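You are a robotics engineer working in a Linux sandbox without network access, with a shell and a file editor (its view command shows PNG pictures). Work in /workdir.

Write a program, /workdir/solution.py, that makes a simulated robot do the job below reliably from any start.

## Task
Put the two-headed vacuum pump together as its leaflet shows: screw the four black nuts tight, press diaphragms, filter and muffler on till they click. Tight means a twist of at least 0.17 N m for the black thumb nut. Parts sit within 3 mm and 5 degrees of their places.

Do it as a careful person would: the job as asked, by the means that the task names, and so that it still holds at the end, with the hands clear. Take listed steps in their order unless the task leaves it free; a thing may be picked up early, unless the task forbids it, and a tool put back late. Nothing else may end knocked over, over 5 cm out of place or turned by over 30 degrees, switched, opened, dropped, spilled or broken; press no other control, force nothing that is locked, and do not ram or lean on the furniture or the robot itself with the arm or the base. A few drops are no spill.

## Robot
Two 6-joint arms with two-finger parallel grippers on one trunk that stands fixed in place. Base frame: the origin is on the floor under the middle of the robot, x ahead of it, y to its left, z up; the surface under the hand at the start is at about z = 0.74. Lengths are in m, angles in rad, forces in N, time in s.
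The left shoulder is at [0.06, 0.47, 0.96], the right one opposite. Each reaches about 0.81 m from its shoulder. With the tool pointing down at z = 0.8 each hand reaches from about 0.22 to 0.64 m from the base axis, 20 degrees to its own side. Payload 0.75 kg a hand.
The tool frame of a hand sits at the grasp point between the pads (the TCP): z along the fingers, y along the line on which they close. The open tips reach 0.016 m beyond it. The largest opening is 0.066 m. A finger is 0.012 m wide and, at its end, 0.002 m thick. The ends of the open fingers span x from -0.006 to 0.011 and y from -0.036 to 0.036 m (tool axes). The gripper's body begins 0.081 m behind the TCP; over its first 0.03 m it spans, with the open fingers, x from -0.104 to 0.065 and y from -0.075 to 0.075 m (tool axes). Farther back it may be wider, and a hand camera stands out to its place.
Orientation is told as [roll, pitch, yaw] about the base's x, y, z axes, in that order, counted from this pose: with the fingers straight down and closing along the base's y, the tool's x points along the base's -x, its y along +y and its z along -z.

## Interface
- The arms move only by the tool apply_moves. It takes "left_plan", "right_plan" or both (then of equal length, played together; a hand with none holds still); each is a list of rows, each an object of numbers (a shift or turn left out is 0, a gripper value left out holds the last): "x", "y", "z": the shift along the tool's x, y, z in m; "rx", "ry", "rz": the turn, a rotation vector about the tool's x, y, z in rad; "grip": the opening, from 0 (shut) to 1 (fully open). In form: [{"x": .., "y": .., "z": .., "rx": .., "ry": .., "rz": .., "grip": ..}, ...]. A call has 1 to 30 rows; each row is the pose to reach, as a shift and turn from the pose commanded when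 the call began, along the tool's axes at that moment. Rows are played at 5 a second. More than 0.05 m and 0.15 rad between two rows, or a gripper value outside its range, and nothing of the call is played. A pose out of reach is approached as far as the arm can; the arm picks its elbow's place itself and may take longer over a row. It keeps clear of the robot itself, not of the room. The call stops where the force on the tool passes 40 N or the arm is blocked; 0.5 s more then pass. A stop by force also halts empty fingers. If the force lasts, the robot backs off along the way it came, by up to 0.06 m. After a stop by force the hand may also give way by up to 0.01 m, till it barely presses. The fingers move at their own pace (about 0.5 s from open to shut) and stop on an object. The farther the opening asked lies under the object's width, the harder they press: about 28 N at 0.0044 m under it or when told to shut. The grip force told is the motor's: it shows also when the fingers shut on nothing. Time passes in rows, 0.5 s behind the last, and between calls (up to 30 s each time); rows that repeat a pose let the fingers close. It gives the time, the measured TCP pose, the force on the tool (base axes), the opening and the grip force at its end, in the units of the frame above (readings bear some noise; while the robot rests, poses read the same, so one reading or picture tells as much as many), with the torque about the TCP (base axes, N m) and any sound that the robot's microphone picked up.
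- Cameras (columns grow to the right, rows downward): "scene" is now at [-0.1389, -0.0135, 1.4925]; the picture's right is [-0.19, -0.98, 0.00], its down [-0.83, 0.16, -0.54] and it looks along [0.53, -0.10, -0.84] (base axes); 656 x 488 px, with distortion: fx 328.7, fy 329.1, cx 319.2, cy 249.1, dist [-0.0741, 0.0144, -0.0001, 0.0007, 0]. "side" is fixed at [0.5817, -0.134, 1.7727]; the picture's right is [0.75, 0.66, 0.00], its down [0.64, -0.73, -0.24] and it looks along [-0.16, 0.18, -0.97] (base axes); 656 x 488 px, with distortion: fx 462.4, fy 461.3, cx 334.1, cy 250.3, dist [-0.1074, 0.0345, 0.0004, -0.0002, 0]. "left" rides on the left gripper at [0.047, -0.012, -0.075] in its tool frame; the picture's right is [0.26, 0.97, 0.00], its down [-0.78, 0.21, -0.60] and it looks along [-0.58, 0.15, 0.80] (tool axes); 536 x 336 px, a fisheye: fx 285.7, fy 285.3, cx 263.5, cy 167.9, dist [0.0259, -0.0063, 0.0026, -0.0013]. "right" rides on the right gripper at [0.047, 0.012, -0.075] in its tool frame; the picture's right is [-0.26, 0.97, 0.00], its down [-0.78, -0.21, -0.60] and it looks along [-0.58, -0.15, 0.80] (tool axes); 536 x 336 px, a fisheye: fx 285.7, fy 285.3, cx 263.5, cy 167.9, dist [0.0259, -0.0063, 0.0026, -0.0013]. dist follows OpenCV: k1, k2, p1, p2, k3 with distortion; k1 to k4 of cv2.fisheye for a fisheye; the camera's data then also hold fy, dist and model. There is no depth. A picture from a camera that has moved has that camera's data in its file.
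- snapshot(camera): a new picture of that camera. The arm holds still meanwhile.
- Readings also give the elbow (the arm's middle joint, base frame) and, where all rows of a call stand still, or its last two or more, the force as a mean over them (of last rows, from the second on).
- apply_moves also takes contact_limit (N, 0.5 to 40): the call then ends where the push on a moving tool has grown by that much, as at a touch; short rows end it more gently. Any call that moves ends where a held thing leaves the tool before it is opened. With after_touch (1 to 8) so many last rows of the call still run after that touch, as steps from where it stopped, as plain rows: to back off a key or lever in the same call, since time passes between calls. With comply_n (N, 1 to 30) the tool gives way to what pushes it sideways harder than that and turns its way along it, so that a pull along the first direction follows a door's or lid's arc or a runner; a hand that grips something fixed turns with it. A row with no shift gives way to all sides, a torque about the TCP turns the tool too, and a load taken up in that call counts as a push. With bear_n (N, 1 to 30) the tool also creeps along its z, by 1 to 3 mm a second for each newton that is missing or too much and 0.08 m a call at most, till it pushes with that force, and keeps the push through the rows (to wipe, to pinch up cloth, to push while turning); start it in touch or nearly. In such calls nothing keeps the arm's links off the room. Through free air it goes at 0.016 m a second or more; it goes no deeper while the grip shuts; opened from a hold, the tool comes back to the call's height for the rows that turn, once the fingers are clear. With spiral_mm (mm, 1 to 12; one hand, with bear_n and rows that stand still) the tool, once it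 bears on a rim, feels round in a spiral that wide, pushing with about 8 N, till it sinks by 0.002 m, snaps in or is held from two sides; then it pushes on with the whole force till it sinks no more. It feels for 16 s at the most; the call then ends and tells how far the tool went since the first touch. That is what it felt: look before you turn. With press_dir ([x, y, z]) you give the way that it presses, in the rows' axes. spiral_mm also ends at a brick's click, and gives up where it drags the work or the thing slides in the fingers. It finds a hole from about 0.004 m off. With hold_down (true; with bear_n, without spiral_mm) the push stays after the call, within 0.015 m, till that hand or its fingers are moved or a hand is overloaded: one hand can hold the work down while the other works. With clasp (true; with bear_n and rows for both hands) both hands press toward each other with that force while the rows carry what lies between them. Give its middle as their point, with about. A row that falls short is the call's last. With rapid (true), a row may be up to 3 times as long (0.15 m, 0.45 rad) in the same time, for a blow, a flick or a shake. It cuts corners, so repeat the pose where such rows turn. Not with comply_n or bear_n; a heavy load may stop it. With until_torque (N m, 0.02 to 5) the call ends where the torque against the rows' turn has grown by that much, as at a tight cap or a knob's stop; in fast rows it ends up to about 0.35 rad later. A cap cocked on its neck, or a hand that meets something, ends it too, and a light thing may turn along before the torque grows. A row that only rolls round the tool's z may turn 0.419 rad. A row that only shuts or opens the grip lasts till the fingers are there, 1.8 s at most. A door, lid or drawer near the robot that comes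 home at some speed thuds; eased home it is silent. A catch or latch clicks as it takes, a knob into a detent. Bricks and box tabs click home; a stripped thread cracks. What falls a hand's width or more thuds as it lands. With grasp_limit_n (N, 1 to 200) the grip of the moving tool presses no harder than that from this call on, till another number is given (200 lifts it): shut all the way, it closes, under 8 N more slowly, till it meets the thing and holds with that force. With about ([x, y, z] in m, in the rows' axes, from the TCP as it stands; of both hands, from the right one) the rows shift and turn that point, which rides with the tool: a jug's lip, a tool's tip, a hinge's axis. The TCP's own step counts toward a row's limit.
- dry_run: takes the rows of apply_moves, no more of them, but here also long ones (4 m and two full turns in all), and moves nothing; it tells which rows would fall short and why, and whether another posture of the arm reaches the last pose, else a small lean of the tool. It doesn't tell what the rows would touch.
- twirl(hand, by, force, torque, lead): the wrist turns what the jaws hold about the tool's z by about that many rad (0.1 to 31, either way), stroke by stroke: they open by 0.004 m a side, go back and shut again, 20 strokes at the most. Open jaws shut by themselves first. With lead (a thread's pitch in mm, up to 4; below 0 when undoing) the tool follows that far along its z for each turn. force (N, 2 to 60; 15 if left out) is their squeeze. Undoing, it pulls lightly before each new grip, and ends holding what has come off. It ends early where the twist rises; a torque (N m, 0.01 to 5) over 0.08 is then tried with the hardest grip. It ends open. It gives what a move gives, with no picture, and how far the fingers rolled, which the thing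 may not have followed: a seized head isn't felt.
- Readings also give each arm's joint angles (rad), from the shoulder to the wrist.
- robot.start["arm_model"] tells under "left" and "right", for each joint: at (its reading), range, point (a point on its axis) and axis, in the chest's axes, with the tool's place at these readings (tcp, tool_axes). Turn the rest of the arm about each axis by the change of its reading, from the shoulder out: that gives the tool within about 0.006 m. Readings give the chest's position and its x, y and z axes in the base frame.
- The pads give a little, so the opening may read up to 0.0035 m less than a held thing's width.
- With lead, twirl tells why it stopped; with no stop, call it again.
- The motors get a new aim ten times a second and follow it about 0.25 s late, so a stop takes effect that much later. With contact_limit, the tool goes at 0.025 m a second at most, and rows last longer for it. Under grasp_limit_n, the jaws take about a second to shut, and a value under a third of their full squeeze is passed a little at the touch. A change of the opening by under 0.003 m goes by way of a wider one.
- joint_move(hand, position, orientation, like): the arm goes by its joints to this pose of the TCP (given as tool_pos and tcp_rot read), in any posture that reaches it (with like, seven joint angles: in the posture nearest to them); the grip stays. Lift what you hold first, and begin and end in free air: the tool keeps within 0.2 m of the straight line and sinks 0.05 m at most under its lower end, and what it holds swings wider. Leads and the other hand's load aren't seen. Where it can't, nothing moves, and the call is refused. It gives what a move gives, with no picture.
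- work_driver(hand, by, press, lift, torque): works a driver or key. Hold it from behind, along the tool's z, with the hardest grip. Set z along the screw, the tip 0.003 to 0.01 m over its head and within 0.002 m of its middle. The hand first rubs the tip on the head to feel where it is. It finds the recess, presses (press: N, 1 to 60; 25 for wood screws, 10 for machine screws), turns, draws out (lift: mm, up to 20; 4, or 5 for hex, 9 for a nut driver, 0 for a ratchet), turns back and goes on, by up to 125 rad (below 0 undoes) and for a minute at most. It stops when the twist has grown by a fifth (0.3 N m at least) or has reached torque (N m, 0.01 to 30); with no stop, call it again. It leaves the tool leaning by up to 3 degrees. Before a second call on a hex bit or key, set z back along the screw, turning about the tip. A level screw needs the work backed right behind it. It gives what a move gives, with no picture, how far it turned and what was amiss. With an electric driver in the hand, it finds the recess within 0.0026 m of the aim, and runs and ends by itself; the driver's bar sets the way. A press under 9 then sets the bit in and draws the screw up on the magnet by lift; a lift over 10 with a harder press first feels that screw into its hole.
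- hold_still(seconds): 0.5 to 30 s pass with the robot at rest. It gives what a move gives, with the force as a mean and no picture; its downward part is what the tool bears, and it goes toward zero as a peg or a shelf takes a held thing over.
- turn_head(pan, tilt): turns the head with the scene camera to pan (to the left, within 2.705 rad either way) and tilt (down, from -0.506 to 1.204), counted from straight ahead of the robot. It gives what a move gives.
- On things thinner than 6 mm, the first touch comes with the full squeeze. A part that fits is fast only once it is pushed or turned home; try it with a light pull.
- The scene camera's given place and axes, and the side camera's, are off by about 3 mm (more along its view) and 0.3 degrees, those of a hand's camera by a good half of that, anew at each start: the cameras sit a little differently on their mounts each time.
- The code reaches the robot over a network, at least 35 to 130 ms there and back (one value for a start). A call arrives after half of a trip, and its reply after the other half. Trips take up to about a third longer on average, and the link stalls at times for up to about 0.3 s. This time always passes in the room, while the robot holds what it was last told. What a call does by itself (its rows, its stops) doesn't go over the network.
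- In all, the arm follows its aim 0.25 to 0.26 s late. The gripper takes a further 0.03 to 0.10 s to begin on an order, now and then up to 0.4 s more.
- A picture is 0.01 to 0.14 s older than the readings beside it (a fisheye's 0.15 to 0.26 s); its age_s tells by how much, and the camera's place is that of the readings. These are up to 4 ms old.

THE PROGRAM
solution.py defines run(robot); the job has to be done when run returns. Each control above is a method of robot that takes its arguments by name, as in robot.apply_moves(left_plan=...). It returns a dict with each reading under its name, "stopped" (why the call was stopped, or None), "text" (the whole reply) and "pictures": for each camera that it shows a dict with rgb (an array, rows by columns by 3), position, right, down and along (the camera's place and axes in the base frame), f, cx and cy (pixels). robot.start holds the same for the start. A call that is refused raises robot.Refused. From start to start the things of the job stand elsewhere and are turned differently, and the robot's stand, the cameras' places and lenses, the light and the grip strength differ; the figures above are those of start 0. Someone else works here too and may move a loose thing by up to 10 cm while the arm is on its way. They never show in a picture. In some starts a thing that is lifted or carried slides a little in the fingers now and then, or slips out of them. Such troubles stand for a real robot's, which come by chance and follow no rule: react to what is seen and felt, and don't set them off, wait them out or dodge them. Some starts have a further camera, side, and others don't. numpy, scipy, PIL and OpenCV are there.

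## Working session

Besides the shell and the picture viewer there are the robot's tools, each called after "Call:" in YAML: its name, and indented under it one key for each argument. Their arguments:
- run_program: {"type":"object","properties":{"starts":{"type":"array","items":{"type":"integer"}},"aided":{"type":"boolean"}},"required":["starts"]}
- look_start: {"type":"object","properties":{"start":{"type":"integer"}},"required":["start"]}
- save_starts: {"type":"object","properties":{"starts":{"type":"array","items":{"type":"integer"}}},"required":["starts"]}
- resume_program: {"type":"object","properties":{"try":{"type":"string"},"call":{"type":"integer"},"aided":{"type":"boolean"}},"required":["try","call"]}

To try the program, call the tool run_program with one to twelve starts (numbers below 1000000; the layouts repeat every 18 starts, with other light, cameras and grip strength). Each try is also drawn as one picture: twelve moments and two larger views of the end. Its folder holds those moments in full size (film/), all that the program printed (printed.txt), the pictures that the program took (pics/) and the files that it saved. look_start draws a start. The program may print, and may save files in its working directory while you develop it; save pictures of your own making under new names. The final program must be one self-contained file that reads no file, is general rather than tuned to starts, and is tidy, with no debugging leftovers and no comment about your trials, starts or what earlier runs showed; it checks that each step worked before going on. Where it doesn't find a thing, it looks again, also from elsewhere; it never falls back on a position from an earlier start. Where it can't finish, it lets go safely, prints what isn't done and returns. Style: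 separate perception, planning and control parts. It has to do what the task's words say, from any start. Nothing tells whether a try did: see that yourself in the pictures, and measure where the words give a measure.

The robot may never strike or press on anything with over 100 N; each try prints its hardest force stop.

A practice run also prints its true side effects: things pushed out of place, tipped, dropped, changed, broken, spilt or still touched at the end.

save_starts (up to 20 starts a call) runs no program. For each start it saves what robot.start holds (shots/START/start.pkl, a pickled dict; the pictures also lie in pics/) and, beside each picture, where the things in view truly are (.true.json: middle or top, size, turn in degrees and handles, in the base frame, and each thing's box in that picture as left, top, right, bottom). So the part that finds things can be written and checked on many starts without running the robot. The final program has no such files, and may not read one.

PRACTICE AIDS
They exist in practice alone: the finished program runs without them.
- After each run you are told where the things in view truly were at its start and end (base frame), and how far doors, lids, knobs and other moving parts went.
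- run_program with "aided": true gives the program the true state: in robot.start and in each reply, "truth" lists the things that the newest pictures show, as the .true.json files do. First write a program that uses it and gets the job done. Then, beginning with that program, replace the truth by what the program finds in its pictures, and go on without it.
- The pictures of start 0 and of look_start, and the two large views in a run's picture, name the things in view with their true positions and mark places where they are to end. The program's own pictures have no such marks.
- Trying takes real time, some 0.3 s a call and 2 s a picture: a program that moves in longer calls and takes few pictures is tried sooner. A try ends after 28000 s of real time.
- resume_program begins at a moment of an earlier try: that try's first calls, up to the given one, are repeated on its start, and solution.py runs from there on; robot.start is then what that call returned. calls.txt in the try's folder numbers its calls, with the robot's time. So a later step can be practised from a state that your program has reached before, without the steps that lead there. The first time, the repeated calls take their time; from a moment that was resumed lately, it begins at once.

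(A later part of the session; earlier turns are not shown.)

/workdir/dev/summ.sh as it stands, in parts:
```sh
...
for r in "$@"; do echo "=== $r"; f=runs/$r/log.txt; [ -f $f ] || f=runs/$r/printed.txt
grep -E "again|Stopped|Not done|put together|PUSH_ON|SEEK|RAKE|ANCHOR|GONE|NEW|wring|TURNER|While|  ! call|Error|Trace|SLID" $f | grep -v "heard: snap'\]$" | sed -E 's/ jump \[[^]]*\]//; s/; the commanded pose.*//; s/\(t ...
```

Call:
run_program:
  starts: [160,161,162,163,164,165,166,167,168,169,170,171]
  aided: true

```text
start 160: the program ran to its end; ended at 908 s after 573 calls; force stops 0; side effects: none; picture: runs/044_start160/film.png
truly, at the start (base frame, m): valve plate middle [0.561, 0.151, 0.745], turned -87.0 degrees; blue pump head middle [0.547, -0.283, 0.752], turned -91.0 degrees; valve plate middle [0.525, -0.181, 0.745], turned -97.0 degrees; red pump head middle [0.472, 0.253, 0.752], turned -91.0 degrees; link pipe middle [0.431, -0.029, 0.753], turned -67.0 degrees; pump diaphragm middle [0.636, 0.07, 0.747], turned -79.0 degrees; black thumb nut middle [0.476, 0.143, 0.747], turned -100.0 degrees; black thumb nut middle [0.358, 0.088, 0.747], turned -121.0 degrees; pump diaphragm middle [0.666, -0.2, 0.747], turned -90.0 degrees; black thumb nut middle [0.358, -0.062, 0.747], turned -88.0 degrees; black thumb nut middle [0.413, -0.153, 0.747], turned -120.0 degrees; inlet filter middle [0.633, -0.31, 0.76], turned -64.0 degrees; exhaust muffler middle [0.613, 0.261, 0.755], turned -82.0 degrees; pump drive middle [0.54, -0.025, 0.79], turned -90.0 degrees
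truly, at the end (base frame, m): valve plate middle [0.54, 0.045, 0.811], turned 91.0 degrees; blue pump head middle [0.539, 0.044, 0.828], turned -90.0 degrees; valve plate middle [0.539, -0.096, 0.811], turned -90.0 degrees; red pump head middle [0.539, -0.096, 0.828], turned -90.0 degrees; link pipe middle [0.539, -0.026, 0.841], turned 90.0 degrees; pump diaphragm middle [0.54, 0.045, 0.808], turned -91.0 degrees; black thumb nut middle [0.467, 0.15, 0.747], turned -95.0 degrees; black thumb nut middle [0.358, 0.088, 0.747], turned -121.0 degrees; pump diaphragm middle [0.54, -0.095, 0.808], turned -43.0 degrees; black thumb nut middle [0.358, -0.062, 0.747], turned -88.0 degrees; black thumb nut middle [0.413, -0.153, 0.747], turned -120.0 degrees; inlet filter middle [0.633, -0.31, 0.76], turned -64.0 degrees; exhaust muffler middle [0.613, 0.261, 0.755], turned -82.0 degrees; ejector silencer middle [0.43, -0.575, 0.754], turned -90.0 degrees; cup stem middle [0.56, -0.445, 0.769], turned 90.0 degrees; cup stem middle [0.56, -0.485, 0.769], turned 90.0 degrees
Not done: far left nut, near left nut, far right nut, near right nut, inlet filter, exhaust muffler.
END calls 573 t 908.4 cpu 236.760984834

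start 161: the program ran to its end; ended at 886 s after 564 calls; force stops 0; side effects: head nut on the floor; picture: runs/044_start161/film.png
truly, at the start (base frame, m): valve plate middle [0.578, 0.137, 0.745], turned -93.0 degrees; blue pump head middle [0.48, -0.288, 0.752], turned -104.0 degrees; valve plate middle [0.541, -0.185, 0.745], turned -99.0 degrees; red pump head middle [0.566, 0.235, 0.752], turned -111.0 degrees; link pipe middle [0.439, -0.014, 0.753], turned -86.0 degrees; pump diaphragm middle [0.674, 0.103, 0.747], turned -85.0 degrees; black thumb nut middle [0.486, 0.118, 0.747], turned -76.0 degrees; black thumb nut middle [0.342, 0.101, 0.747], turned -64.0 degrees; pump diaphragm middle [0.659, -0.179, 0.747], turned -76.0 degrees; black thumb nut middle [0.382, -0.138, 0.747], turned -76.0 degrees; black thumb nut middle [0.384, -0.053, 0.747], turned -63.0 degrees; inlet filter middle [0.583, -0.325, 0.76], turned -114.0 degrees; exhaust muffler middle [0.667, 0.173, 0.755], turned -77.0 degrees; pump drive middle [0.54, -0.025, 0.79], turned -90.0 degrees
truly, at the end (base frame, m): valve plate middle [0.541, 0.045, 0.811], turned -90.0 degrees; blue pump head middle [0.541, 0.045, 0.828], turned -90.0 degrees; valve plate middle [0.54, -0.094, 0.811], turned 90.0 degrees; red pump head middle [0.539, -0.096, 0.828], turned -90.0 degrees; link pipe middle [0.477, -0.023, 0.753], turned -90.0 degrees; pump diaphragm middle [0.54, 0.045, 0.808], turned -120.0 degrees; black thumb nut middle [-0.196, 1.02, 0.012], turned -57.0 degrees; black thumb nut middle [0.342, 0.101, 0.747], turned -64.0 degrees; pump diaphragm middle [0.54, -0.095, 0.808], turned -68.0 degrees; black thumb nut middle [0.382, -0.138, 0.747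], turned -76.0 degrees; black thumb nut middle [0.384, -0.053, 0.747], turned -63.0 degrees; inlet filter middle [0.583, -0.325, 0.76], turned -114.0 degrees; exhaust muffler middle [0.667, 0.173, 0.755], turned -77.0 degrees; ejector silencer middle [0.43, -0.575, 0.754], turned -90.0 degrees; cup stem middle [0.56, -0.445, 0.769], turned 90.0 degrees; cup stem middle [0.56, -0.485, 0.769], turned 90.0 degrees
Stopped: no link pipe is to be had for the link pipe.
Not done: far left nut, near left nut, far right nut, near right nut, link pipe, inlet filter, exhaust muffler.
END calls 564 t 886.0 cpu 204.874592477

start 162: the program ran to its end; ended at 1142 s after 638 calls; force stops 7, the hardest at 40 N; side effects: none; picture: runs/044_start162/film.png
truly, at the start (base frame, m): valve plate middle [0.576, 0.18, 0.745], turned -80.0 degrees; blue pump head middle [0.501, -0.281, 0.752], turned -69.0 degrees; valve plate middle [0.539, -0.185, 0.745], turned -87.0 degrees; red pump head middle [0.451, 0.224, 0.752], turned -92.0 degrees; link pipe middle [0.443, -0.018, 0.753], turned -90.0 degrees; pump diaphragm middle [0.668, 0.145, 0.747], turned -90.0 degrees; black thumb nut middle [0.367, 0.07, 0.747], turned -114.0 degrees; black thumb nut middle [0.449, 0.145, 0.747], turned -57.0 degrees; pump diaphragm middle [0.662, -0.094, 0.747], turned -116.0 degrees; black thumb nut middle [0.361, -0.104, 0.747], turned -77.0 degrees; black thumb nut middle [0.425, -0.155, 0.747], turned -90.0 degrees; inlet filter middle [0.649, -0.21, 0.76], turned -104.0 degrees; exhaust muffler middle [0.664, 0.228, 0.755], turned -58.0 degrees; pump drive middle [0.54, -0.025, 0.79], turned -90.0 degrees
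truly, at the end (base frame, m): valve plate middle [0.521, 0.055, 0.811], turned -88.0 degrees; blue pump head middle [0.521, 0.055, 0.828], turned -88.0 degrees; valve plate middle [0.525, -0.084, 0.811], turned -88.0 degrees; red pump head middle [0.525, -0.085, 0.828], turned -88.0 degrees; link pipe middle [0.435, -0.226, 0.748], turned -94.0 degrees; pump diaphragm middle [0.52, 0.056, 0.808], turned -124.0 degrees; black thumb nut middle [0.371, -0.009, 0.747], turned -144.0 degrees; black thumb nut middle [0.447, 0.148, 0.747], turned -23.0 degrees; pump diaphragm middle [0.526, -0.084, 0.808], turned 171.0 degrees; black thumb nut middle [0.361, -0.104, 0.747], turned -77.0 degrees; black thumb nut middle [0.428, -0.138, 0.747], turned -79.0 degrees; inlet filter middle [0.649, -0.21, 0.76], turned -104.0 degrees; exhaust muffler middle [0.664, 0.228, 0.755], turned -58.0 degrees; ejector silencer middle [0.43, -0.575, 0.754], turned -90.0 degrees; cup stem middle [0.56, -0.445, 0.769], turned 90.0 degrees; cup stem middle [0.56, -0.485, 0.769], turned 90.0 degrees
Stopped: the link pipe could not be fitted.
Not done: far left nut, near left nut, far right nut, near right nut, link pipe, inlet filter, exhaust muffler.
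END calls 638 t 1142.2 cpu 249.998191244

start 163: the program ran to its end; ended at 860 s after 531 calls; force stops 0; side effects: none; picture: runs/044_start163/film.png
truly, at the start (base frame, m): valve plate middle [0.532, 0.132, 0.745], turned -92.0 degrees; blue pump head middle [0.51, -0.309, 0.752], turned -103.0 degrees; valve plate middle [0.535, -0.211, 0.745], turned -70.0 degrees; red pump head middle [0.535, 0.236, 0.752], turned -82.0 degrees; link pipe middle [0.405, -0.035, 0.753], turned -84.0 degrees; pump diaphragm middle [0.668, 0.112, 0.747], turned -74.0 degrees; black thumb nut middle [0.366, 0.068, 0.747], turned -98.0 degrees; black thumb nut middle [0.44, 0.154, 0.747], turned -99.0 degrees; pump diaphragm middle [0.65, -0.146, 0.747], turned -109.0 degrees; black thumb nut middle [0.353, -0.056, 0.747], turned -96.0 degrees; black thumb nut middle [0.324, -0.124, 0.747], turned -89.0 degrees; inlet filter middle [0.616, -0.333, 0.76], turned -118.0 degrees; exhaust muffler middle [0.625, 0.211, 0.755], turned -84.0 degrees; pump drive middle [0.54, -0.025, 0.79], turned -90.0 degrees
truly, at the end (base frame, m): valve plate middle [0.54, 0.045, 0.811], turned -90.0 degrees; blue pump head middle [0.539, 0.045, 0.828], turned -90.0 degrees; valve plate middle [0.54, -0.095, 0.811], turned -90.0 degrees; red pump head middle [0.539, -0.096, 0.828], turned -90.0 degrees; link pipe middle [0.42, -0.034, 0.748], turned -76.0 degrees; pump diaphragm middle [0.54, 0.045, 0.808], turned -114.0 degrees; black thumb nut middle [0.366, 0.068, 0.747], turned -98.0 degrees; black thumb nut middle [0.44, 0.154, 0.747], turned -99.0 degrees; pump diaphragm middle [0.54, -0.095, 0.808], turned -88.0 degrees; black thumb nut middle [0.353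, -0.056, 0.747], turned -96.0 degrees; black thumb nut middle [0.324, -0.124, 0.747], turned -89.0 degrees; inlet filter middle [0.616, -0.333, 0.76], turned -118.0 degrees; exhaust muffler middle [0.625, 0.211, 0.755], turned -84.0 degrees; ejector silencer middle [0.43, -0.575, 0.754], turned -90.0 degrees; cup stem middle [0.56, -0.445, 0.769], turned 90.0 degrees; cup stem middle [0.56, -0.485, 0.769], turned 90.0 degrees
Stopped: the link pipe could not be fitted.
Not done: far left nut, near left nut, far right nut, near right nut, link pipe, inlet filter, exhaust muffler.
END calls 531 t 859.8 cpu 279.895211695

start 164: the program ran to its end; ended at 761 s after 526 calls; force stops 0; side effects: none; picture: runs/044_start164/film.png
truly, at the start (base frame, m): valve plate middle [0.562, 0.126, 0.745], turned -87.0 degrees; blue pump head middle [0.536, -0.295, 0.752], turned -52.0 degrees; valve plate middle [0.559, -0.192, 0.745], turned -96.0 degrees; red pump head middle [0.555, 0.225, 0.752], turned -102.0 degrees; link pipe middle [0.419, -0.005, 0.753], turned -73.0 degrees; pump diaphragm middle [0.659, 0.138, 0.747], turned -66.0 degrees; black thumb nut middle [0.416, 0.098, 0.747], turned -106.0 degrees; black thumb nut middle [0.327, 0.085, 0.747], turned -85.0 degrees; pump diaphragm middle [0.658, -0.21, 0.747], turned -109.0 degrees; black thumb nut middle [0.35, -0.019, 0.747], turned -127.0 degrees; black thumb nut middle [0.416, -0.23, 0.747], turned -123.0 degrees; inlet filter middle [0.621, -0.306, 0.76], turned -91.0 degrees; exhaust muffler middle [0.699, 0.257, 0.755], turned -116.0 degrees; pump drive middle [0.54, -0.025, 0.79], turned -90.0 degrees
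truly, at the end (base frame, m): valve plate middle [0.541, 0.044, 0.811], turned 90.0 degrees; blue pump head middle [0.536, -0.295, 0.752], turned -52.0 degrees; valve plate middle [0.541, -0.095, 0.811], turned -89.0 degrees; red pump head middle [0.367, -0.136, 0.752], turned -90.0 degrees; link pipe middle [0.374, -0.011, 0.753], turned -97.0 degrees; pump diaphragm middle [0.54, 0.045, 0.808], turned -106.0 degrees; black thumb nut middle [0.416, 0.098, 0.747], turned -106.0 degrees; black thumb nut middle [0.327, 0.085, 0.747], turned -85.0 degrees; pump diaphragm middle [0.54, -0.095, 0.808], turned -117.0 degrees; black thumb nut middle [0.35, -0.019, 0.747], turned -127.0 degrees; black thumb nut middle [0.416, -0.23, 0.747], turned -123.0 degrees; inlet filter middle [0.621, -0.306, 0.76], turned -91.0 degrees; exhaust muffler middle [0.699, 0.257, 0.755], turned -116.0 degrees; ejector silencer middle [0.43, -0.575, 0.754], turned -90.0 degrees; cup stem middle [0.56, -0.445, 0.769], turned 90.0 degrees; cup stem middle [0.56, -0.485, 0.769], turned 90.0 degrees
Stopped: the red head could not be fitted.
Not done: red head, blue head, far left nut, near left nut, far right nut, near right nut, link pipe, inlet filter, exhaust muffler.
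END calls 526 t 761.5 cpu 174.35128018

start 165: the program ran to its end; ended at 627 s after 405 calls; force stops 0; side effects: none; picture: runs/044_start165/film.png
truly, at the start (base frame, m): valve plate middle [0.566, 0.133, 0.745], turned -85.0 degrees; blue pump head middle [0.511, -0.325, 0.752], turned -103.0 degrees; valve plate middle [0.548, -0.225, 0.745], turned -104.0 degrees; red pump head middle [0.455, 0.22, 0.752], turned -86.0 degrees; link pipe middle [0.389, -0.008, 0.753], turned -78.0 degrees; pump diaphragm middle [0.661, 0.103, 0.747], turned -100.0 degrees; black thumb nut middle [0.478, 0.141, 0.747], turned -71.0 degrees; black thumb nut middle [0.376, 0.107, 0.747], turned -123.0 degrees; pump diaphragm middle [0.662, -0.206, 0.747], turned -78.0 degrees; black thumb nut middle [0.444, -0.098, 0.747], turned -70.0 degrees; black thumb nut middle [0.36, -0.14, 0.747], turned -120.0 degrees; inlet filter middle [0.63, -0.326, 0.76], turned -111.0 degrees; exhaust muffler middle [0.632, 0.251, 0.755], turned -84.0 degrees; pump drive middle [0.54, -0.025, 0.79], turned -90.0 degrees
truly, at the end (base frame, m): valve plate middle [0.539, 0.046, 0.811], turned -90.0 degrees; blue pump head middle [0.405, -0.209, 0.75], turned 79.0 degrees; valve plate middle [0.541, -0.094, 0.811], turned -90.0 degrees; red pump head middle [0.539, -0.096, 0.828], turned -90.0 degrees; link pipe middle [0.472, 0.003, 0.752], turned -90.0 degrees; pump diaphragm middle [0.54, 0.045, 0.808], turned -131.0 degrees; black thumb nut middle [0.479, 0.143, 0.747], turned -69.0 degrees; black thumb nut middle [0.338, 0.089, 0.752], turned 61.0 degrees; pump diaphragm middle [0.54, -0.095, 0.808], turned -31.0 degrees; black thumb nut middle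 [0.443, -0.101, 0.747], turned -68.0 degrees; black thumb nut middle [0.193, -0.045, 0.752], turned 114.0 degrees; inlet filter middle [0.63, -0.326, 0.76], turned -111.0 degrees; exhaust muffler middle [0.632, 0.251, 0.755], turned -84.0 degrees; ejector silencer middle [0.43, -0.575, 0.754], turned -90.0 degrees; cup stem middle [0.56, -0.445, 0.769], turned 90.0 degrees; cup stem middle [0.56, -0.485, 0.769], turned 90.0 degrees
Stopped: no blue pump head is to be had for the blue head.
Not done: blue head, far left nut, near left nut, far right nut, near right nut, link pipe, inlet filter, exhaust muffler.
END calls 405 t 626.5 cpu 115.143749177

start 166: the program ran to its end; ended at 605 s after 411 calls; force stops 0; side effects: none; picture: runs/044_start166/film.png
truly, at the start (base frame, m): valve plate middle [0.57, 0.174, 0.745], turned -106.0 degrees; blue pump head middle [0.543, -0.278, 0.752], turned -73.0 degrees; valve plate middle [0.56, -0.182, 0.745], turned -88.0 degrees; red pump head middle [0.438, 0.229, 0.752], turned -86.0 degrees; link pipe middle [0.418, -0.015, 0.753], turned -69.0 degrees; pump diaphragm middle [0.669, 0.166, 0.747], turned -85.0 degrees; black thumb nut middle [0.347, 0.034, 0.747], turned -73.0 degrees; black thumb nut middle [0.467, 0.116, 0.747], turned -69.0 degrees; pump diaphragm middle [0.659, -0.143, 0.747], turned -96.0 degrees; black thumb nut middle [0.436, -0.118, 0.747], turned -87.0 degrees; black thumb nut middle [0.377, -0.131, 0.747], turned -116.0 degrees; inlet filter middle [0.639, -0.254, 0.76], turned -68.0 degrees; exhaust muffler middle [0.681, 0.259, 0.755], turned -81.0 degrees; pump drive middle [0.54, -0.025, 0.79], turned -90.0 degrees
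truly, at the end (base frame, m): valve plate middle [0.54, 0.047, 0.811], turned -90.0 degrees; blue pump head middle [0.54, 0.046, 0.828], turned -91.0 degrees; valve plate middle [0.539, -0.094, 0.811], turned -91.0 degrees; red pump head middle [0.539, -0.094, 0.828], turned -91.0 degrees; link pipe middle [0.539, -0.024, 0.841], turned -90.0 degrees; pump diaphragm middle [0.541, 0.046, 0.808], turned -131.0 degrees; black thumb nut middle [0.347, 0.034, 0.747], turned -73.0 degrees; black thumb nut middle [0.467, 0.116, 0.747], turned -69.0 degrees; pump diaphragm middle [0.539, -0.094, 0.808], turned -73.0 degrees; black thumb nut middle [0.436, -0.118, 0.747], turned -87.0 degrees; black thumb nut middle [0.377, -0.131, 0.747], turned -116.0 degrees; inlet filter middle [0.639, -0.254, 0.76], turned -68.0 degrees; exhaust muffler middle [0.681, 0.259, 0.755], turned -81.0 degrees; ejector silencer middle [0.43, -0.575, 0.754], turned -90.0 degrees; cup stem middle [0.56, -0.445, 0.769], turned 90.0 degrees; cup stem middle [0.56, -0.485, 0.769], turned 90.0 degrees
Not done: far left nut, near left nut, far right nut, near right nut, inlet filter, exhaust muffler.
END calls 411 t 605.3 cpu 106.886705938

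start 167: the program ran to its end; ended at 989 s after 557 calls; force stops 0; side effects: none; picture: runs/044_start167/film.png
truly, at the start (base frame, m): valve plate middle [0.536, 0.14, 0.745], turned -85.0 degrees; blue pump head middle [0.433, -0.279, 0.752], turned -80.0 degrees; valve plate middle [0.527, -0.176, 0.745], turned -92.0 degrees; red pump head middle [0.535, 0.225, 0.752], turned -102.0 degrees; link pipe middle [0.421, -0.041, 0.753], turned -99.0 degrees; pump diaphragm middle [0.628, 0.142, 0.747], turned -87.0 degrees; black thumb nut middle [0.372, 0.085, 0.747], turned -59.0 degrees; black thumb nut middle [0.43, 0.108, 0.747], turned -87.0 degrees; pump diaphragm middle [0.578, -0.283, 0.747], turned -107.0 degrees; black thumb nut middle [0.347, -0.022, 0.747], turned -113.0 degrees; black thumb nut middle [0.372, -0.153, 0.747], turned -111.0 degrees; inlet filter middle [0.549, -0.344, 0.76], turned -87.0 degrees; exhaust muffler middle [0.668, 0.212, 0.755], turned -89.0 degrees; pump drive middle [0.54, -0.025, 0.79], turned -90.0 degrees
truly, at the end (base frame, m): valve plate middle [0.541, 0.044, 0.811], turned -90.0 degrees; blue pump head middle [0.54, 0.044, 0.828], turned -90.0 degrees; valve plate middle [0.54, -0.096, 0.811], turned -90.0 degrees; red pump head middle [0.539, -0.096, 0.828], turned -90.0 degrees; link pipe middle [0.468, -0.026, 0.748], turned -89.0 degrees; pump diaphragm middle [0.54, 0.045, 0.808], turned -128.0 degrees; black thumb nut middle [0.377, 0.084, 0.747], turned -93.0 degrees; black thumb nut middle [0.43, 0.108, 0.747], turned -87.0 degrees; pump diaphragm middle [0.54, -0.095, 0.808], turned -93.0 degrees; black thumb nut middle [0.347, -0.019, 0.747], turned -110.0 degrees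; black thumb nut middle [0.372, -0.153, 0.747], turned -111.0 degrees; inlet filter middle [0.549, -0.344, 0.76], turned -87.0 degrees; exhaust muffler middle [0.668, 0.212, 0.755], turned -89.0 degrees; ejector silencer middle [0.43, -0.575, 0.754], turned -90.0 degrees; cup stem middle [0.56, -0.445, 0.769], turned 90.0 degrees; cup stem middle [0.56, -0.485, 0.769], turned 90.0 degrees
Stopped: the link pipe could not be fitted.
Not done: far left nut, near left nut, far right nut, near right nut, link pipe, inlet filter, exhaust muffler.
END calls 557 t 988.7 cpu 300.782428156

start 168: the program ran to its end; ended at 467 s after 315 calls; force stops 0; side effects: head nut on the floor; picture: runs/044_start168/film.png
truly, at the start (base frame, m): valve plate middle [0.561, 0.147, 0.745], turned -93.0 degrees; blue pump head middle [0.494, -0.297, 0.752], turned -113.0 degrees; valve plate middle [0.581, -0.201, 0.745], turned -90.0 degrees; red pump head middle [0.511, 0.236, 0.752], turned -106.0 degrees; link pipe middle [0.431, -0.011, 0.753], turned -87.0 degrees; pump diaphragm middle [0.607, 0.218, 0.747], turned -90.0 degrees; black thumb nut middle [0.381, 0.047, 0.747], turned -78.0 degrees; black thumb nut middle [0.366, 0.115, 0.747], turned -63.0 degrees; pump diaphragm middle [0.668, -0.195, 0.747], turned -90.0 degrees; black thumb nut middle [0.378, -0.032, 0.747], turned -110.0 degrees; black thumb nut middle [0.368, -0.106, 0.747], turned -96.0 degrees; inlet filter middle [0.608, -0.278, 0.76], turned -99.0 degrees; exhaust muffler middle [0.669, 0.203, 0.755], turned -59.0 degrees; pump drive middle [0.54, -0.025, 0.79], turned -90.0 degrees
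truly, at the end (base frame, m): valve plate middle [0.54, 0.044, 0.811], turned -90.0 degrees; blue pump head middle [0.494, -0.297, 0.752], turned -113.0 degrees; valve plate middle [0.539, -0.095, 0.811], turned -90.0 degrees; red pump head middle [0.379, -0.02, 0.76], turned -174.0 degrees; link pipe middle [0.369, 0.012, 0.753], turned -91.0 degrees; pump diaphragm middle [0.54, 0.045, 0.808], turned -87.0 degrees; black thumb nut middle [-0.694, -0.197, 0.012], turned 42.0 degrees; black thumb nut middle [0.366, 0.115, 0.747], turned -63.0 degrees; pump diaphragm middle [0.54, -0.095, 0.808], turned -43.0 degrees; black thumb nut middle [0.343, -0.031, 0.747], turned -66.0 degrees; black thumb nut middle [0.368, -0.106, 0.747], turned -96.0 degrees; inlet filter middle [0.608, -0.278, 0.76], turned -99.0 degrees; exhaust muffler middle [0.669, 0.203, 0.755], turned -59.0 degrees; ejector silencer middle [0.43, -0.575, 0.754], turned -90.0 degrees; cup stem middle [0.56, -0.445, 0.769], turned 90.0 degrees; cup stem middle [0.56, -0.485, 0.769], turned 90.0 degrees
Stopped: no red pump head is to be had for the red head.
Not done: red head, blue head, far left nut, near left nut, far right nut, near right nut, link pipe, inlet filter, exhaust muffler.
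END calls 315 t 466.6 cpu 92.693304735

start 169: the program ran to its end; ended at 702 s after 507 calls; force stops 33, the hardest at 40 N; side effects: none; picture: runs/044_start169/film.png
truly, at the start (base frame, m): valve plate middle [0.537, 0.142, 0.745], turned -103.0 degrees; blue pump head middle [0.55, -0.31, 0.752], turned -84.0 degrees; valve plate middle [0.559, -0.2, 0.745], turned -107.0 degrees; red pump head middle [0.559, 0.242, 0.752], turned -97.0 degrees; link pipe middle [0.403, -0.024, 0.753], turned -114.0 degrees; pump diaphragm middle [0.665, 0.137, 0.747], turned -82.0 degrees; black thumb nut middle [0.393, 0.113, 0.747], turned -75.0 degrees; black thumb nut middle [0.446, 0.192, 0.747], turned -85.0 degrees; pump diaphragm middle [0.669, -0.218, 0.747], turned -84.0 degrees; black thumb nut middle [0.375, -0.139, 0.747], turned -102.0 degrees; black thumb nut middle [0.409, -0.217, 0.747], turned -86.0 degrees; inlet filter middle [0.757, -0.264, 0.76], turned -91.0 degrees; exhaust muffler middle [0.69, 0.221, 0.755], turned -78.0 degrees; pump drive middle [0.54, -0.025, 0.79], turned -90.0 degrees
truly, at the end (base frame, m): valve plate middle [0.537, 0.062, 0.811], turned -99.0 degrees; blue pump head middle [0.537, 0.062, 0.828], turned -99.0 degrees; valve plate middle [0.517, -0.078, 0.811], turned -98.0 degrees; red pump head middle [0.518, -0.077, 0.828], turned -98.0 degrees; link pipe middle [0.399, -0.017, 0.748], turned -91.0 degrees; pump diaphragm middle [0.537, 0.062, 0.808], turned -132.0 degrees; black thumb nut middle [0.393, 0.113, 0.747], turned -75.0 degrees; black thumb nut middle [0.438, 0.209, 0.747], turned -168.0 degrees; pump diaphragm middle [0.517, -0.077, 0.808], turned -109.0 degrees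; black thumb nut middle [0.375, -0.139, 0.747], turned -102.0 degrees; black thumb nut middle [0.409, -0.217, 0.747], turned -86.0 degrees; inlet filter middle [0.757, -0.264, 0.76], turned -91.0 degrees; exhaust muffler middle [0.69, 0.221, 0.755], turned -78.0 degrees; ejector silencer middle [0.43, -0.575, 0.754], turned -90.0 degrees; cup stem middle [0.56, -0.445, 0.769], turned 90.0 degrees; cup stem middle [0.56, -0.485, 0.769], turned 90.0 degrees
Stopped: the link pipe could not be fitted.
Not done: far left nut, near left nut, far right nut, near right nut, link pipe, inlet filter, exhaust muffler.
END calls 507 t 702.0 cpu 126.657736595

start 170: the program ran to its end; ended at 362 s after 256 calls; force stops 0; side effects: none; picture: runs/044_start170/film.png
truly, at the start (base frame, m): valve plate middle [0.538, 0.134, 0.745], turned -82.0 degrees; blue pump head middle [0.535, -0.285, 0.752], turned -61.0 degrees; valve plate middle [0.556, -0.192, 0.745], turned -89.0 degrees; red pump head middle [0.563, 0.238, 0.752], turned -88.0 degrees; link pipe middle [0.391, -0.061, 0.753], turned -92.0 degrees; pump diaphragm middle [0.633, 0.1, 0.747], turned -93.0 degrees; black thumb nut middle [0.365, 0.061, 0.747], turned -73.0 degrees; black thumb nut middle [0.433, 0.162, 0.747], turned -113.0 degrees; pump diaphragm middle [0.663, -0.191, 0.747], turned -92.0 degrees; black thumb nut middle [0.349, -0.068, 0.747], turned -105.0 degrees; black thumb nut middle [0.412, -0.219, 0.747], turned -58.0 degrees; inlet filter middle [0.639, -0.272, 0.76], turned -106.0 degrees; exhaust muffler middle [0.675, 0.237, 0.755], turned -110.0 degrees; pump drive middle [0.54, -0.025, 0.79], turned -90.0 degrees
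truly, at the end (base frame, m): valve plate middle [0.539, 0.045, 0.811], turned -90.0 degrees; blue pump head middle [0.318, -0.021, 0.768], turned 150.0 degrees; valve plate middle [0.539, -0.095, 0.811], turned -90.0 degrees; red pump head middle [0.539, -0.096, 0.828], turned -90.0 degrees; link pipe middle [0.404, -0.059, 0.753], turned -101.0 degrees; pump diaphragm middle [0.54, 0.045, 0.808], turned -126.0 degrees; black thumb nut middle [0.365, 0.061, 0.747], turned -73.0 degrees; black thumb nut middle [0.433, 0.162, 0.747], turned -113.0 degrees; pump diaphragm middle [0.54, -0.095, 0.808], turned -113.0 degrees; black thumb nut middle [0.353, -0.066, 0.747], turned -99.0 degrees; black thumb nut middle [0.412, -0.219, 0.747], turned -58.0 degrees; inlet filter middle [0.639, -0.272, 0.76], turned -106.0 degrees; exhaust muffler middle [0.675, 0.237, 0.755], turned -110.0 degrees; ejector silencer middle [0.43, -0.575, 0.754], turned -90.0 degrees; cup stem middle [0.56, -0.445, 0.769], turned 90.0 degrees; cup stem middle [0.56, -0.485, 0.769], turned 90.0 degrees
Stopped: no blue pump head is to be had for the blue head.
Not done: blue head, far left nut, near left nut, far right nut, near right nut, link pipe, inlet filter, exhaust muffler.
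END calls 256 t 361.5 cpu 49.513836154

start 171: the program ran to its end; ended at 962 s after 633 calls; force stops 0; side effects: none; picture: runs/044_start171/film.png
truly, at the start (base frame, m): valve plate middle [0.55, 0.146, 0.745], turned -85.0 degrees; blue pump head middle [0.52, -0.281, 0.752], turned -89.0 degrees; valve plate middle [0.522, -0.196, 0.745], turned -78.0 degrees; red pump head middle [0.46, 0.23, 0.752], turned -86.0 degrees; link pipe middle [0.394, -0.023, 0.753], turned -69.0 degrees; pump diaphragm middle [0.646, 0.119, 0.747], turned -116.0 degrees; black thumb nut middle [0.437, 0.089, 0.747], turned -89.0 degrees; black thumb nut middle [0.351, 0.084, 0.747], turned -104.0 degrees; pump diaphragm middle [0.649, -0.104, 0.747], turned -76.0 degrees; black thumb nut middle [0.417, -0.122, 0.747], turned -86.0 degrees; black thumb nut middle [0.408, -0.197, 0.747], turned -86.0 degrees; inlet filter middle [0.63, -0.18, 0.76], turned -75.0 degrees; exhaust muffler middle [0.684, 0.234, 0.755], turned -110.0 degrees; pump drive middle [0.54, -0.025, 0.79], turned -90.0 degrees
truly, at the end (base frame, m): valve plate middle [0.54, 0.045, 0.811], turned -90.0 degrees; blue pump head middle [0.457, 0.031, 0.772], turned 180.0 degrees; valve plate middle [0.54, -0.095, 0.811], turned 90.0 degrees; red pump head middle [0.539, -0.095, 0.828], turned -90.0 degrees; link pipe middle [0.425, -0.055, 0.753], turned -16.0 degrees; pump diaphragm middle [0.54, 0.045, 0.808], turned -156.0 degrees; black thumb nut middle [0.474, -0.034, 0.747], turned -109.0 degrees; black thumb nut middle [0.351, 0.084, 0.747], turned -104.0 degrees; pump diaphragm middle [0.54, -0.095, 0.808], turned -68.0 degrees; black thumb nut middle [0.417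, -0.122, 0.747], turned -86.0 degrees; black thumb nut middle [0.408, -0.197, 0.747], turned -86.0 degrees; inlet filter middle [0.63, -0.18, 0.76], turned -75.0 degrees; exhaust muffler middle [0.684, 0.234, 0.755], turned -110.0 degrees; cup stem middle [0.56, -0.445, 0.769], turned 90.0 degrees; ejector silencer middle [0.43, -0.575, 0.754], turned -90.0 degrees; cup stem middle [0.56, -0.485, 0.769], turned 90.0 degrees
Stopped: no blue pump head is to be had for the blue head.
Not done: blue head, far left nut, near left nut, far right nut, near right nut, link pipe, inlet filter, exhaust muffler.
END calls 633 t 961.5 cpu 212.758469966
```

```bash
cd /workdir; for n in 160 161 162 163 166 167 169; do echo "=== $n"; grep -E "CHECKPOINT|again|Stopped|FELL|TOPPLE|While|force" runs/044_start$n/log.txt | sed -n '/link pipe: link pipe/,$p' | sed -E 's/ cpu[0-9]+ wall[0-9]+//; s/; the commanded pose.*//' | cut -c1-170 | head -32; done
```

```text
=== 160
== CHECKPOINT 459 t663.5 link pipe: link pipe from [464. -10.] R cost 40 tilt 55 hold 3 to [310. -40. 740.]
link pipe: a pose is out of reach; trying again.
== CHECKPOINT 486 t714.3 link pipe: link pipe from [465. -11.] R cost 41 tilt 55 hold 3 to [310. -40. 740.]
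link pipe: the link pipe is no longer where it was; trying again.
== CHECKPOINT 497 t746.8 link pipe: link pipe from [455. -11.] L cost 16 tilt 12 hold 0 to [325.  40. 740.]
link pipe: the link pipe is no longer where it was; trying again.
== CHECKPOINT 508 t794.0 link pipe: link pipe from [475.   1.] R cost 31 tilt 54 hold 3 to [415.   0. 740.]
== CHECKPOINT 530 t846.0 link pipe: link pipe from [407.   0.] R cost 9 tilt 40 hold 0 to [551. -25. 828.]
== CHECKPOINT 557 t878.6 secure link pipe
=== 161
=== 162
== CHECKPOINT 394 t594.3 link pipe: link pipe from [446. -15.] R cost 14 tilt 8 hold 0 to [ 370. -220.  740.]
== CHECKPOINT 416 t633.1 link pipe: link pipe from [ 369. -218.] R cost 7 tilt 32 hold 0 to [526. -16. 828.]
link pipe: the link pipe is no longer where it was; trying again.
== CHECKPOINT 428 t650.6 link pipe: link pipe from [ 367. -223.] R cost 7 tilt 32 hold 0 to [526. -16. 828.]
link pipe: the link pipe is no longer where it was; trying again.
== CHECKPOINT 439 t670.8 link pipe: link pipe from [ 367. -223.] R cost 15 tilt 8 hold 0 to [ 370. -220.  740.]
== CHECKPOINT 460 t717.9 link pipe: link pipe from [ 370. -220.] R cost 7 tilt 32 hold 0 to [526. -15. 828.]
link pipe: the link pipe is no longer where it was; trying again.
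== CHECKPOINT 482 t748.1 link pipe: link pipe from [ 391. -203.] R cost 29 tilt 54 hold 3 to [ 325. -260.  740.]
link pipe: something lies where the link pipe was to go; trying again.
== CHECKPOINT 516 t829.5 link pipe: link pipe from [ 398. -223.] R cost 29 tilt 54 hold 3 to [ 325. -260.  740.]
   ! call 536 t=880.6 stopped in row 5 (right hand): the force on the tool passed its limit at 40 N (the readings are from after the stop)
link pipe: something lies where the link pipe was to go; trying again.
== CHECKPOINT 547 t904.7 link pipe: link pipe from [ 399. -222.] R cost 29 tilt 54 hold 3 to [ 325. -260.  740.]
link pipe: the link pipe is no longer where it was; trying again.
== CHECKPOINT 558 t942.5 link pipe: link pipe from [ 415. -224.] R cost 28 tilt 54 hold 3 to [ 400. -260.  740.]
link pipe: something lies where the link pipe was to go; trying again.
== CHECKPOINT 590 t1019.2 link pipe: link pipe from [ 416. -223.] R cost 28 tilt 54 hold 3 to [ 400. -260.  740.]
link pipe: the link pipe is no longer where it was; trying again.
== CHECKPOINT 601 t1046.2 link pipe: link pipe from [ 428. -226.] R cost 28 tilt 54 hold 3 to [ 400. -260.  740.]
link pipe: something lies where the link pipe was to go; trying again.
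Stopped: the link pipe could not be fitted.
=== 163
== CHECKPOINT 370 t551.4 link pipe: link pipe from [427. -25.] L cost 23 tilt 54 hold 3 to [310.  40. 740.]
link pipe: the fingers did not close on the link pipe; trying again.
== CHECKPOINT 382 t574.5 link pipe: link pipe from [423. -18.] L cost 29 tilt 56 hold 3 to [325.  60. 740.]
link pipe: the fingers did not close on the link pipe; trying again.
== CHECKPOINT 398 t602.1 link pipe: link pipe from [418.  -8.] L cost 29 tilt 56 hold 3 to [325.  60. 740.]
link pipe: the fingers did not close on the link pipe; trying again.
== CHECKPOINT 415 t630.6 link pipe: link pipe from [419.  -8.] L cost 29 tilt 56 hold 3 to [325.  60. 740.]
link pipe: the fingers did not close on the link pipe; trying again.
== CHECKPOINT 428 t650.6 link pipe: link pipe from [420.  -7.] L cost 29 tilt 56 hold 3 to [325.  60. 740.]
link pipe: the link pipe is no longer where it was; trying again.
== CHECKPOINT 443 t675.6 link pipe: link pipe from [434. -24.] L cost 26 tilt 54 hold 3 to [310.  60. 740.]
link pipe: the fingers did not close on the link pipe; trying again.
== CHECKPOINT 457 t704.4 link pipe: link pipe from [431. -19.] L cost 26 tilt 54 hold 3 to [310.  60. 740.]
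link pipe: the fingers did not close on the link pipe; trying again.
== CHECKPOINT 472 t732.3 link pipe: link pipe from [430. -19.] L cost 29 tilt 56 hold 3 to [325.  60. 740.]
link pipe: the fingers did not close on the link pipe; trying again.
== CHECKPOINT 487 t754.8 link pipe: link pipe from [426.  -8.] L cost 22 tilt 54 hold 3 to [310.  40. 740.]
link pipe: the fingers did not close on the link pipe; trying again.
== CHECKPOINT 505 t779.6 link pipe: link pipe from [427. -10.] L cost 29 tilt 56 hold 3 to [325.  60. 740.]
link pipe: the link pipe is no longer where it was; trying again.
== CHECKPOINT 522 t816.0 link pipe: link pipe from [421. -31.] L cost 16 tilt 12 hold 0 to [310.  40. 740.]
link pipe: the link pipe is no longer where it was; trying again.
Stopped: the link pipe could not be fitted.
=== 166
== CHECKPOINT 348 t495.2 link pipe: link pipe from [421. -13.] L cost 15 tilt 8 hold 0 to [310.   0. 740.]
== CHECKPOINT 369 t530.3 link pipe: link pipe from [310.  -1.] R cost 9 tilt 40 hold 0 to [547. -22. 828.]
== CHECKPOINT 395 t571.7 secure link pipe
=== 167
== CHECKPOINT 458 t672.2 link pipe: link pipe from [473. -30.] R cost 23 tilt 8 hold 0 to [415. -60. 740.]
link pipe: the link pipe is no longer where it was; trying again.
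== CHECKPOINT 467 t696.5 link pipe: link pipe from [472. -30.] R cost 23 tilt 8 hold 0 to [415. -60. 740.]
link pipe: the link pipe is no longer where it was; trying again.
== CHECKPOINT 476 t727.3 link pipe: link pipe from [473. -30.] R cost 23 tilt 8 hold 0 to [415. -60. 740.]
link pipe: the link pipe is no longer where it was; trying again.
== CHECKPOINT 485 t757.6 link pipe: link pipe from [473. -30.] R cost 23 tilt 8 hold 0 to [415. -60. 740.]
link pipe: the link pipe is no longer where it was; trying again.
== CHECKPOINT 494 t784.0 link pipe: link pipe from [473. -30.] R cost 23 tilt 8 hold 0 to [415. -60. 740.]
link pipe: the link pipe is no longer where it was; trying again.
== CHECKPOINT 503 t811.4 link pipe: link pipe from [473. -30.] R cost 23 tilt 8 hold 0 to [415. -60. 740.]
link pipe: the link pipe is no longer where it was; trying again.
== CHECKPOINT 512 t842.5 link pipe: link pipe from [473. -30.] R cost 23 tilt 8 hold 0 to [415. -60. 740.]
link pipe: the link pipe is no longer where it was; trying again.
== CHECKPOINT 521 t873.2 link pipe: link pipe from [473. -30.] R cost 23 tilt 8 hold 0 to [415. -60. 740.]
link pipe: the link pipe is no longer where it was; trying again.
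== CHECKPOINT 530 t899.6 link pipe: link pipe from [473. -30.] R cost 23 tilt 8 hold 0 to [415. -60. 740.]
link pipe: the link pipe is no longer where it was; trying again.
== CHECKPOINT 539 t927.3 link pipe: link pipe from [473. -30.] R cost 23 tilt 8 hold 0 to [415. -60. 740.]
link pipe: the link pipe is no longer where it was; trying again.
== CHECKPOINT 548 t958.7 link pipe: link pipe from [473. -30.] R cost 23 tilt 8 hold 0 to [415. -60. 740.]
link pipe: the link pipe is no longer where it was; trying again.
Stopped: the link pipe could not be fitted.
=== 169
```

```bash
cd /workdir; for n in 160 161 162 163 164 165 166 167 168 169 170 171; do echo "=== $n" $(grep -c "^FELL.*fine" runs/044_start$n/log.txt) fine; grep -E "^FELL.*BAD" runs/044_start$n/log.txt | cut -c1-260 | uniq; done
```

```text
=== 160 0 fine
FELL valve plate BAD [('valve plate', [0.54, -0.095, 0.811], -91.0, 0, [0.806, 0.816]), ('pump diaphragm', [0.54, 0.045, 0.808], -91.0, 0, [0.801, 0.816]), ('pump diaphragm', [0.54, -0.095, 0.808], -43.0, 0, [0.801, 0.816])]
FELL valve plate BAD [('valve plate', [0.539, 0.138, 0.745], 83.0, 180, [0.74, 0.75]), ('valve plate', [0.539, -0.096, 0.811], -90.0, 0, [0.806, 0.816]), ('pump diaphragm', [0.54, 0.045, 0.808], -91.0, 0, [0.801, 0.816]), ('pump diaphragm', [0.54, -0.095, 0.80
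FELL valve plate BAD [('valve plate', [0.528, 0.118, 0.745], 100.0, 180, [0.74, 0.75]), ('valve plate', [0.539, -0.096, 0.811], -90.0, 0, [0.806, 0.816]), ('pump diaphragm', [0.54, 0.045, 0.808], -91.0, 0, [0.801, 0.816]), ('pump diaphragm', [0.54, -0.095, 0.8
FELL red pump head BAD [('valve plate', [0.54, 0.045, 0.811], 91.0, 180, [0.806, 0.816]), ('valve plate', [0.539, -0.096, 0.811], -90.0, 0, [0.806, 0.816]), ('pump diaphragm', [0.54, 0.045, 0.808], -91.0, 0, [0.801, 0.816]), ('pump diaphragm', [0.54, -0.095, 0
FELL blue pump head BAD [('valve plate', [0.54, 0.045, 0.811], 91.0, 180, [0.806, 0.816]), ('valve plate', [0.539, -0.096, 0.811], -90.0, 0, [0.806, 0.816]), ('red pump head', [0.539, -0.095, 0.828], -90.0, 0, [0.816, 0.841]), ('pump diaphragm', [0.54, 0.045, 
=== 161 5 fine
FELL red pump head BAD [('red pump head', [0.537, -0.094, 0.852], -90.0, 0, [0.84, 0.865])]
FELL red pump head BAD [('red pump head', [0.405, 0.007, 0.765], -85.0, 15, [0.74, 0.791])]
FELL red pump head BAD [('red pump head', [0.401, 0.01, 0.764], -87.0, 13, [0.74, 0.788])]
FELL blue pump head BAD [('blue pump head', [0.415, 0.014, 0.766], -89.0, 15, [0.74, 0.791])]
FELL blue pump head BAD [('blue pump head', [0.54, 0.045, 0.828], -90.0, 0, [0.816, 0.841])]
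FELL blue pump head BAD [('black thumb nut', [-0.196, 1.02, 0.012], -57.0, 90, [-0.004, 0.028])]
=== 162 0 fine
FELL red pump head BAD [('red pump head', [0.418, 0.096, 0.756], -90.0, 4, [0.74, 0.772]), ('pump diaphragm', [0.526, -0.084, 0.808], 171.0, 0, [0.801, 0.816])]
FELL red pump head BAD [('red pump head', [0.392, 0.048, 0.767], -83.0, 17, [0.74, 0.793]), ('pump diaphragm', [0.526, -0.084, 0.808], 171.0, 0, [0.801, 0.816])]
FELL blue pump head BAD [('pump diaphragm', [0.526, -0.084, 0.808], 171.0, 0, [0.801, 0.816])]
=== 163 0 fine
FELL valve plate BAD [('pump diaphragm', [0.54, 0.045, 0.808], -114.0, 0, [0.801, 0.816]), ('pump diaphragm', [0.54, -0.095, 0.808], -88.0, 0, [0.801, 0.816])]
FELL blue pump head BAD [('valve plate', [0.54, 0.045, 0.811], -90.0, 0, [0.806, 0.816]), ('valve plate', [0.54, -0.095, 0.811], -90.0, 0, [0.806, 0.816]), ('red pump head', [0.539, -0.096, 0.828], -90.0, 0, [0.816, 0.841]), ('pump diaphragm', [0.54, 0.045, 0.
=== 164 1 fine
FELL valve plate BAD [('valve plate', [0.54, 0.15, 0.745], 106.0, 180, [0.74, 0.75])]
FELL valve plate BAD [('valve plate', [0.53, 0.118, 0.745], 102.0, 180, [0.74, 0.75])]
FELL valve plate BAD [('valve plate', [0.478, 0.143, 0.745], 95.0, 180, [0.74, 0.75])]
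FELL red pump head BAD [('valve plate', [0.541, 0.044, 0.811], 90.0, 180, [0.806, 0.816]), ('red pump head', [0.541, -0.094, 0.828], -90.0, 0, [0.816, 0.841])]
FELL red pump head BAD [('valve plate', [0.541, 0.044, 0.811], 90.0, 180, [0.806, 0.816]), ('red pump head', [0.54, -0.095, 0.828], -90.0, 0, [0.816, 0.841])]
FELL red pump head BAD [('valve plate', [0.541, 0.044, 0.811], 90.0, 180, [0.806, 0.816])]
=== 165 0 fine
FELL valve plate BAD [('valve plate', [0.424, 0.126, 0.76], -72.0, 0, [0.755, 0.765])]
FELL valve plate BAD [('valve plate', [0.434, 0.074, 0.749], -79.0, 4, [0.74, 0.757]), ('black thumb nut', [0.346, 0.099, 0.752], 59.0, 90, [0.739, 0.765])]
FELL valve plate BAD [('valve plate', [0.375, 0.113, 0.759], -66.0, 16, [0.74, 0.778]), ('black thumb nut', [0.342, 0.097, 0.752], 61.0, 90, [0.737, 0.766])]
FELL valve plate BAD [('black thumb nut', [0.338, 0.089, 0.752], 61.0, 90, [0.735, 0.769])]
FELL red pump head BAD [('black thumb nut', [0.338, 0.089, 0.752], 61.0, 90, [0.735, 0.769])]
FELL red pump head BAD [('link pipe', [0.472, 0.003, 0.752], -90.0, 73, [0.74, 0.763]), ('black thumb nut', [0.338, 0.089, 0.752], 61.0, 90, [0.735, 0.769])]
FELL blue pump head BAD [('link pipe', [0.472, 0.003, 0.752], -90.0, 73, [0.74, 0.763]), ('black thumb nut', [0.338, 0.089, 0.752], 61.0, 90, [0.735, 0.769])]
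FELL blue pump head BAD [('blue pump head', [0.405, -0.209, 0.75], 79.0, 170, [0.73, 0.771]), ('link pipe', [0.472, 0.003, 0.752], -90.0, 73, [0.74, 0.763]), ('black thumb nut', [0.338, 0.089, 0.752], 61.0, 90, [0.735, 0.769]), ('black thumb nut', [0.193, -0.0
=== 166 1 fine
FELL valve plate BAD [('valve plate', [0.524, -0.155, 0.749], -96.0, 7, [0.74, 0.758])]
=== 167 0 fine
FELL valve plate BAD [('pump diaphragm', [0.54, -0.095, 0.808], -93.0, 0, [0.801, 0.816])]
FELL valve plate BAD [('valve plate', [0.539, -0.095, 0.811], -90.0, 0, [0.806, 0.816]), ('pump diaphragm', [0.54, -0.095, 0.808], -93.0, 0, [0.801, 0.816])]
FELL red pump head BAD [('valve plate', [0.54, -0.096, 0.811], -90.0, 0, [0.806, 0.816]), ('red pump head', [0.458, -0.011, 0.757], -91.0, 5, [0.74, 0.774]), ('pump diaphragm', [0.54, -0.095, 0.808], -93.0, 0, [0.801, 0.816])]
FELL blue pump head BAD [('valve plate', [0.54, -0.096, 0.811], -90.0, 0, [0.806, 0.816]), ('red pump head', [0.539, -0.096, 0.828], -90.0, 0, [0.816, 0.841]), ('link pipe', [0.468, -0.026, 0.748], -89.0, 90, [0.74, 0.757]), ('pump diaphragm', [0.54, -0.095, 0
FELL blue pump head BAD [('blue pump head', [0.351, 0.111, 0.761], -71.0, 19, [0.74, 0.782]), ('valve plate', [0.54, -0.096, 0.811], -90.0, 0, [0.806, 0.816]), ('red pump head', [0.539, -0.096, 0.828], -90.0, 0, [0.816, 0.841]), ('link pipe', [0.468, -0.026, 0
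=== 168 3 fine
FELL red pump head BAD [('black thumb nut', [0.39, 0.025, 0.752], 118.0, 90, [0.737, 0.767])]
FELL red pump head BAD [('red pump head', [0.379, -0.02, 0.76], -174.0, 133, [0.731, 0.789]), ('black thumb nut', [-0.694, -0.197, 0.012], 42.0, 90, [-0.005, 0.029])]
=== 169 3 fine
=== 170 0 fine
FELL red pump head BAD [('valve plate', [0.539, 0.045, 0.811], -90.0, 0, [0.806, 0.816]), ('valve plate', [0.539, -0.095, 0.811], -90.0, 0, [0.806, 0.816]), ('pump diaphragm', [0.54, 0.045, 0.808], -126.0, 0, [0.801, 0.816])]
FELL blue pump head BAD [('valve plate', [0.539, 0.045, 0.811], -90.0, 0, [0.806, 0.816]), ('blue pump head', [0.318, -0.021, 0.768], 150.0, 90, [0.74, 0.796]), ('red pump head', [0.539, -0.096, 0.828], -90.0, 0, [0.816, 0.841]), ('pump diaphragm', [0.54, 0.04
=== 171 1 fine
FELL valve plate BAD [('pump diaphragm', [0.54, 0.045, 0.808], -156.0, 0, [0.801, 0.816])]
FELL valve plate BAD [('valve plate', [0.492, -0.202, 0.745], 101.0, 180, [0.74, 0.75]), ('pump diaphragm', [0.54, 0.045, 0.808], -156.0, 0, [0.801, 0.816])]
FELL valve plate BAD [('valve plate', [0.488, -0.188, 0.745], 99.0, 180, [0.74, 0.75]), ('pump diaphragm', [0.54, 0.045, 0.808], -156.0, 0, [0.801, 0.816])]
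FELL valve plate BAD [('valve plate', [0.54, -0.095, 0.811], 90.0, 180, [0.806, 0.816])]
FELL red pump head BAD [('valve plate', [0.54, 0.045, 0.811], -90.0, 0, [0.806, 0.816]), ('valve plate', [0.54, -0.095, 0.811], 90.0, 180, [0.806, 0.816]), ('red pump head', [0.432, 0.109, 0.761], -103.0, 20, [0.74, 0.783]), ('pump diaphragm', [0.54, 0.045, 0.
FELL red pump head BAD [('valve plate', [0.54, -0.095, 0.811], 90.0, 180, [0.806, 0.816]), ('black thumb nut', [0.424, -0.038, 0.747], -155.0, 180, [0.74, 0.755])]
FELL red pump head BAD [('valve plate', [0.54, -0.095, 0.811], 90.0, 180, [0.806, 0.816]), ('red pump head', [0.452, -0.023, 0.756], -159.0, 5, [0.74, 0.773]), ('black thumb nut', [0.413, -0.038, 0.747], -161.0, 180, [0.74, 0.755])]
FELL blue pump head BAD [('valve plate', [0.54, -0.095, 0.811], 90.0, 180, [0.806, 0.816]), ('black thumb nut', [0.413, -0.038, 0.747], -161.0, 180, [0.74, 0.755])]
FELL blue pump head BAD [('valve plate', [0.54, 0.045, 0.811], -90.0, 0, [0.806, 0.816]), ('valve plate', [0.54, -0.095, 0.811], 90.0, 180, [0.806, 0.816]), ('pump diaphragm', [0.54, 0.045, 0.808], -156.0, 0, [0.801, 0.816]), ('black thumb nut', [0.473, -0.029
FELL blue pump head BAD [('valve plate', [0.54, 0.045, 0.811], -90.0, 0, [0.806, 0.816]), ('blue pump head', [0.457, 0.031, 0.772], 180.0, 86, [0.74, 0.805]), ('valve plate', [0.54, -0.095, 0.811], 90.0, 180, [0.806, 0.816]), ('pump diaphragm', [0.54, 0.045, 0
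```

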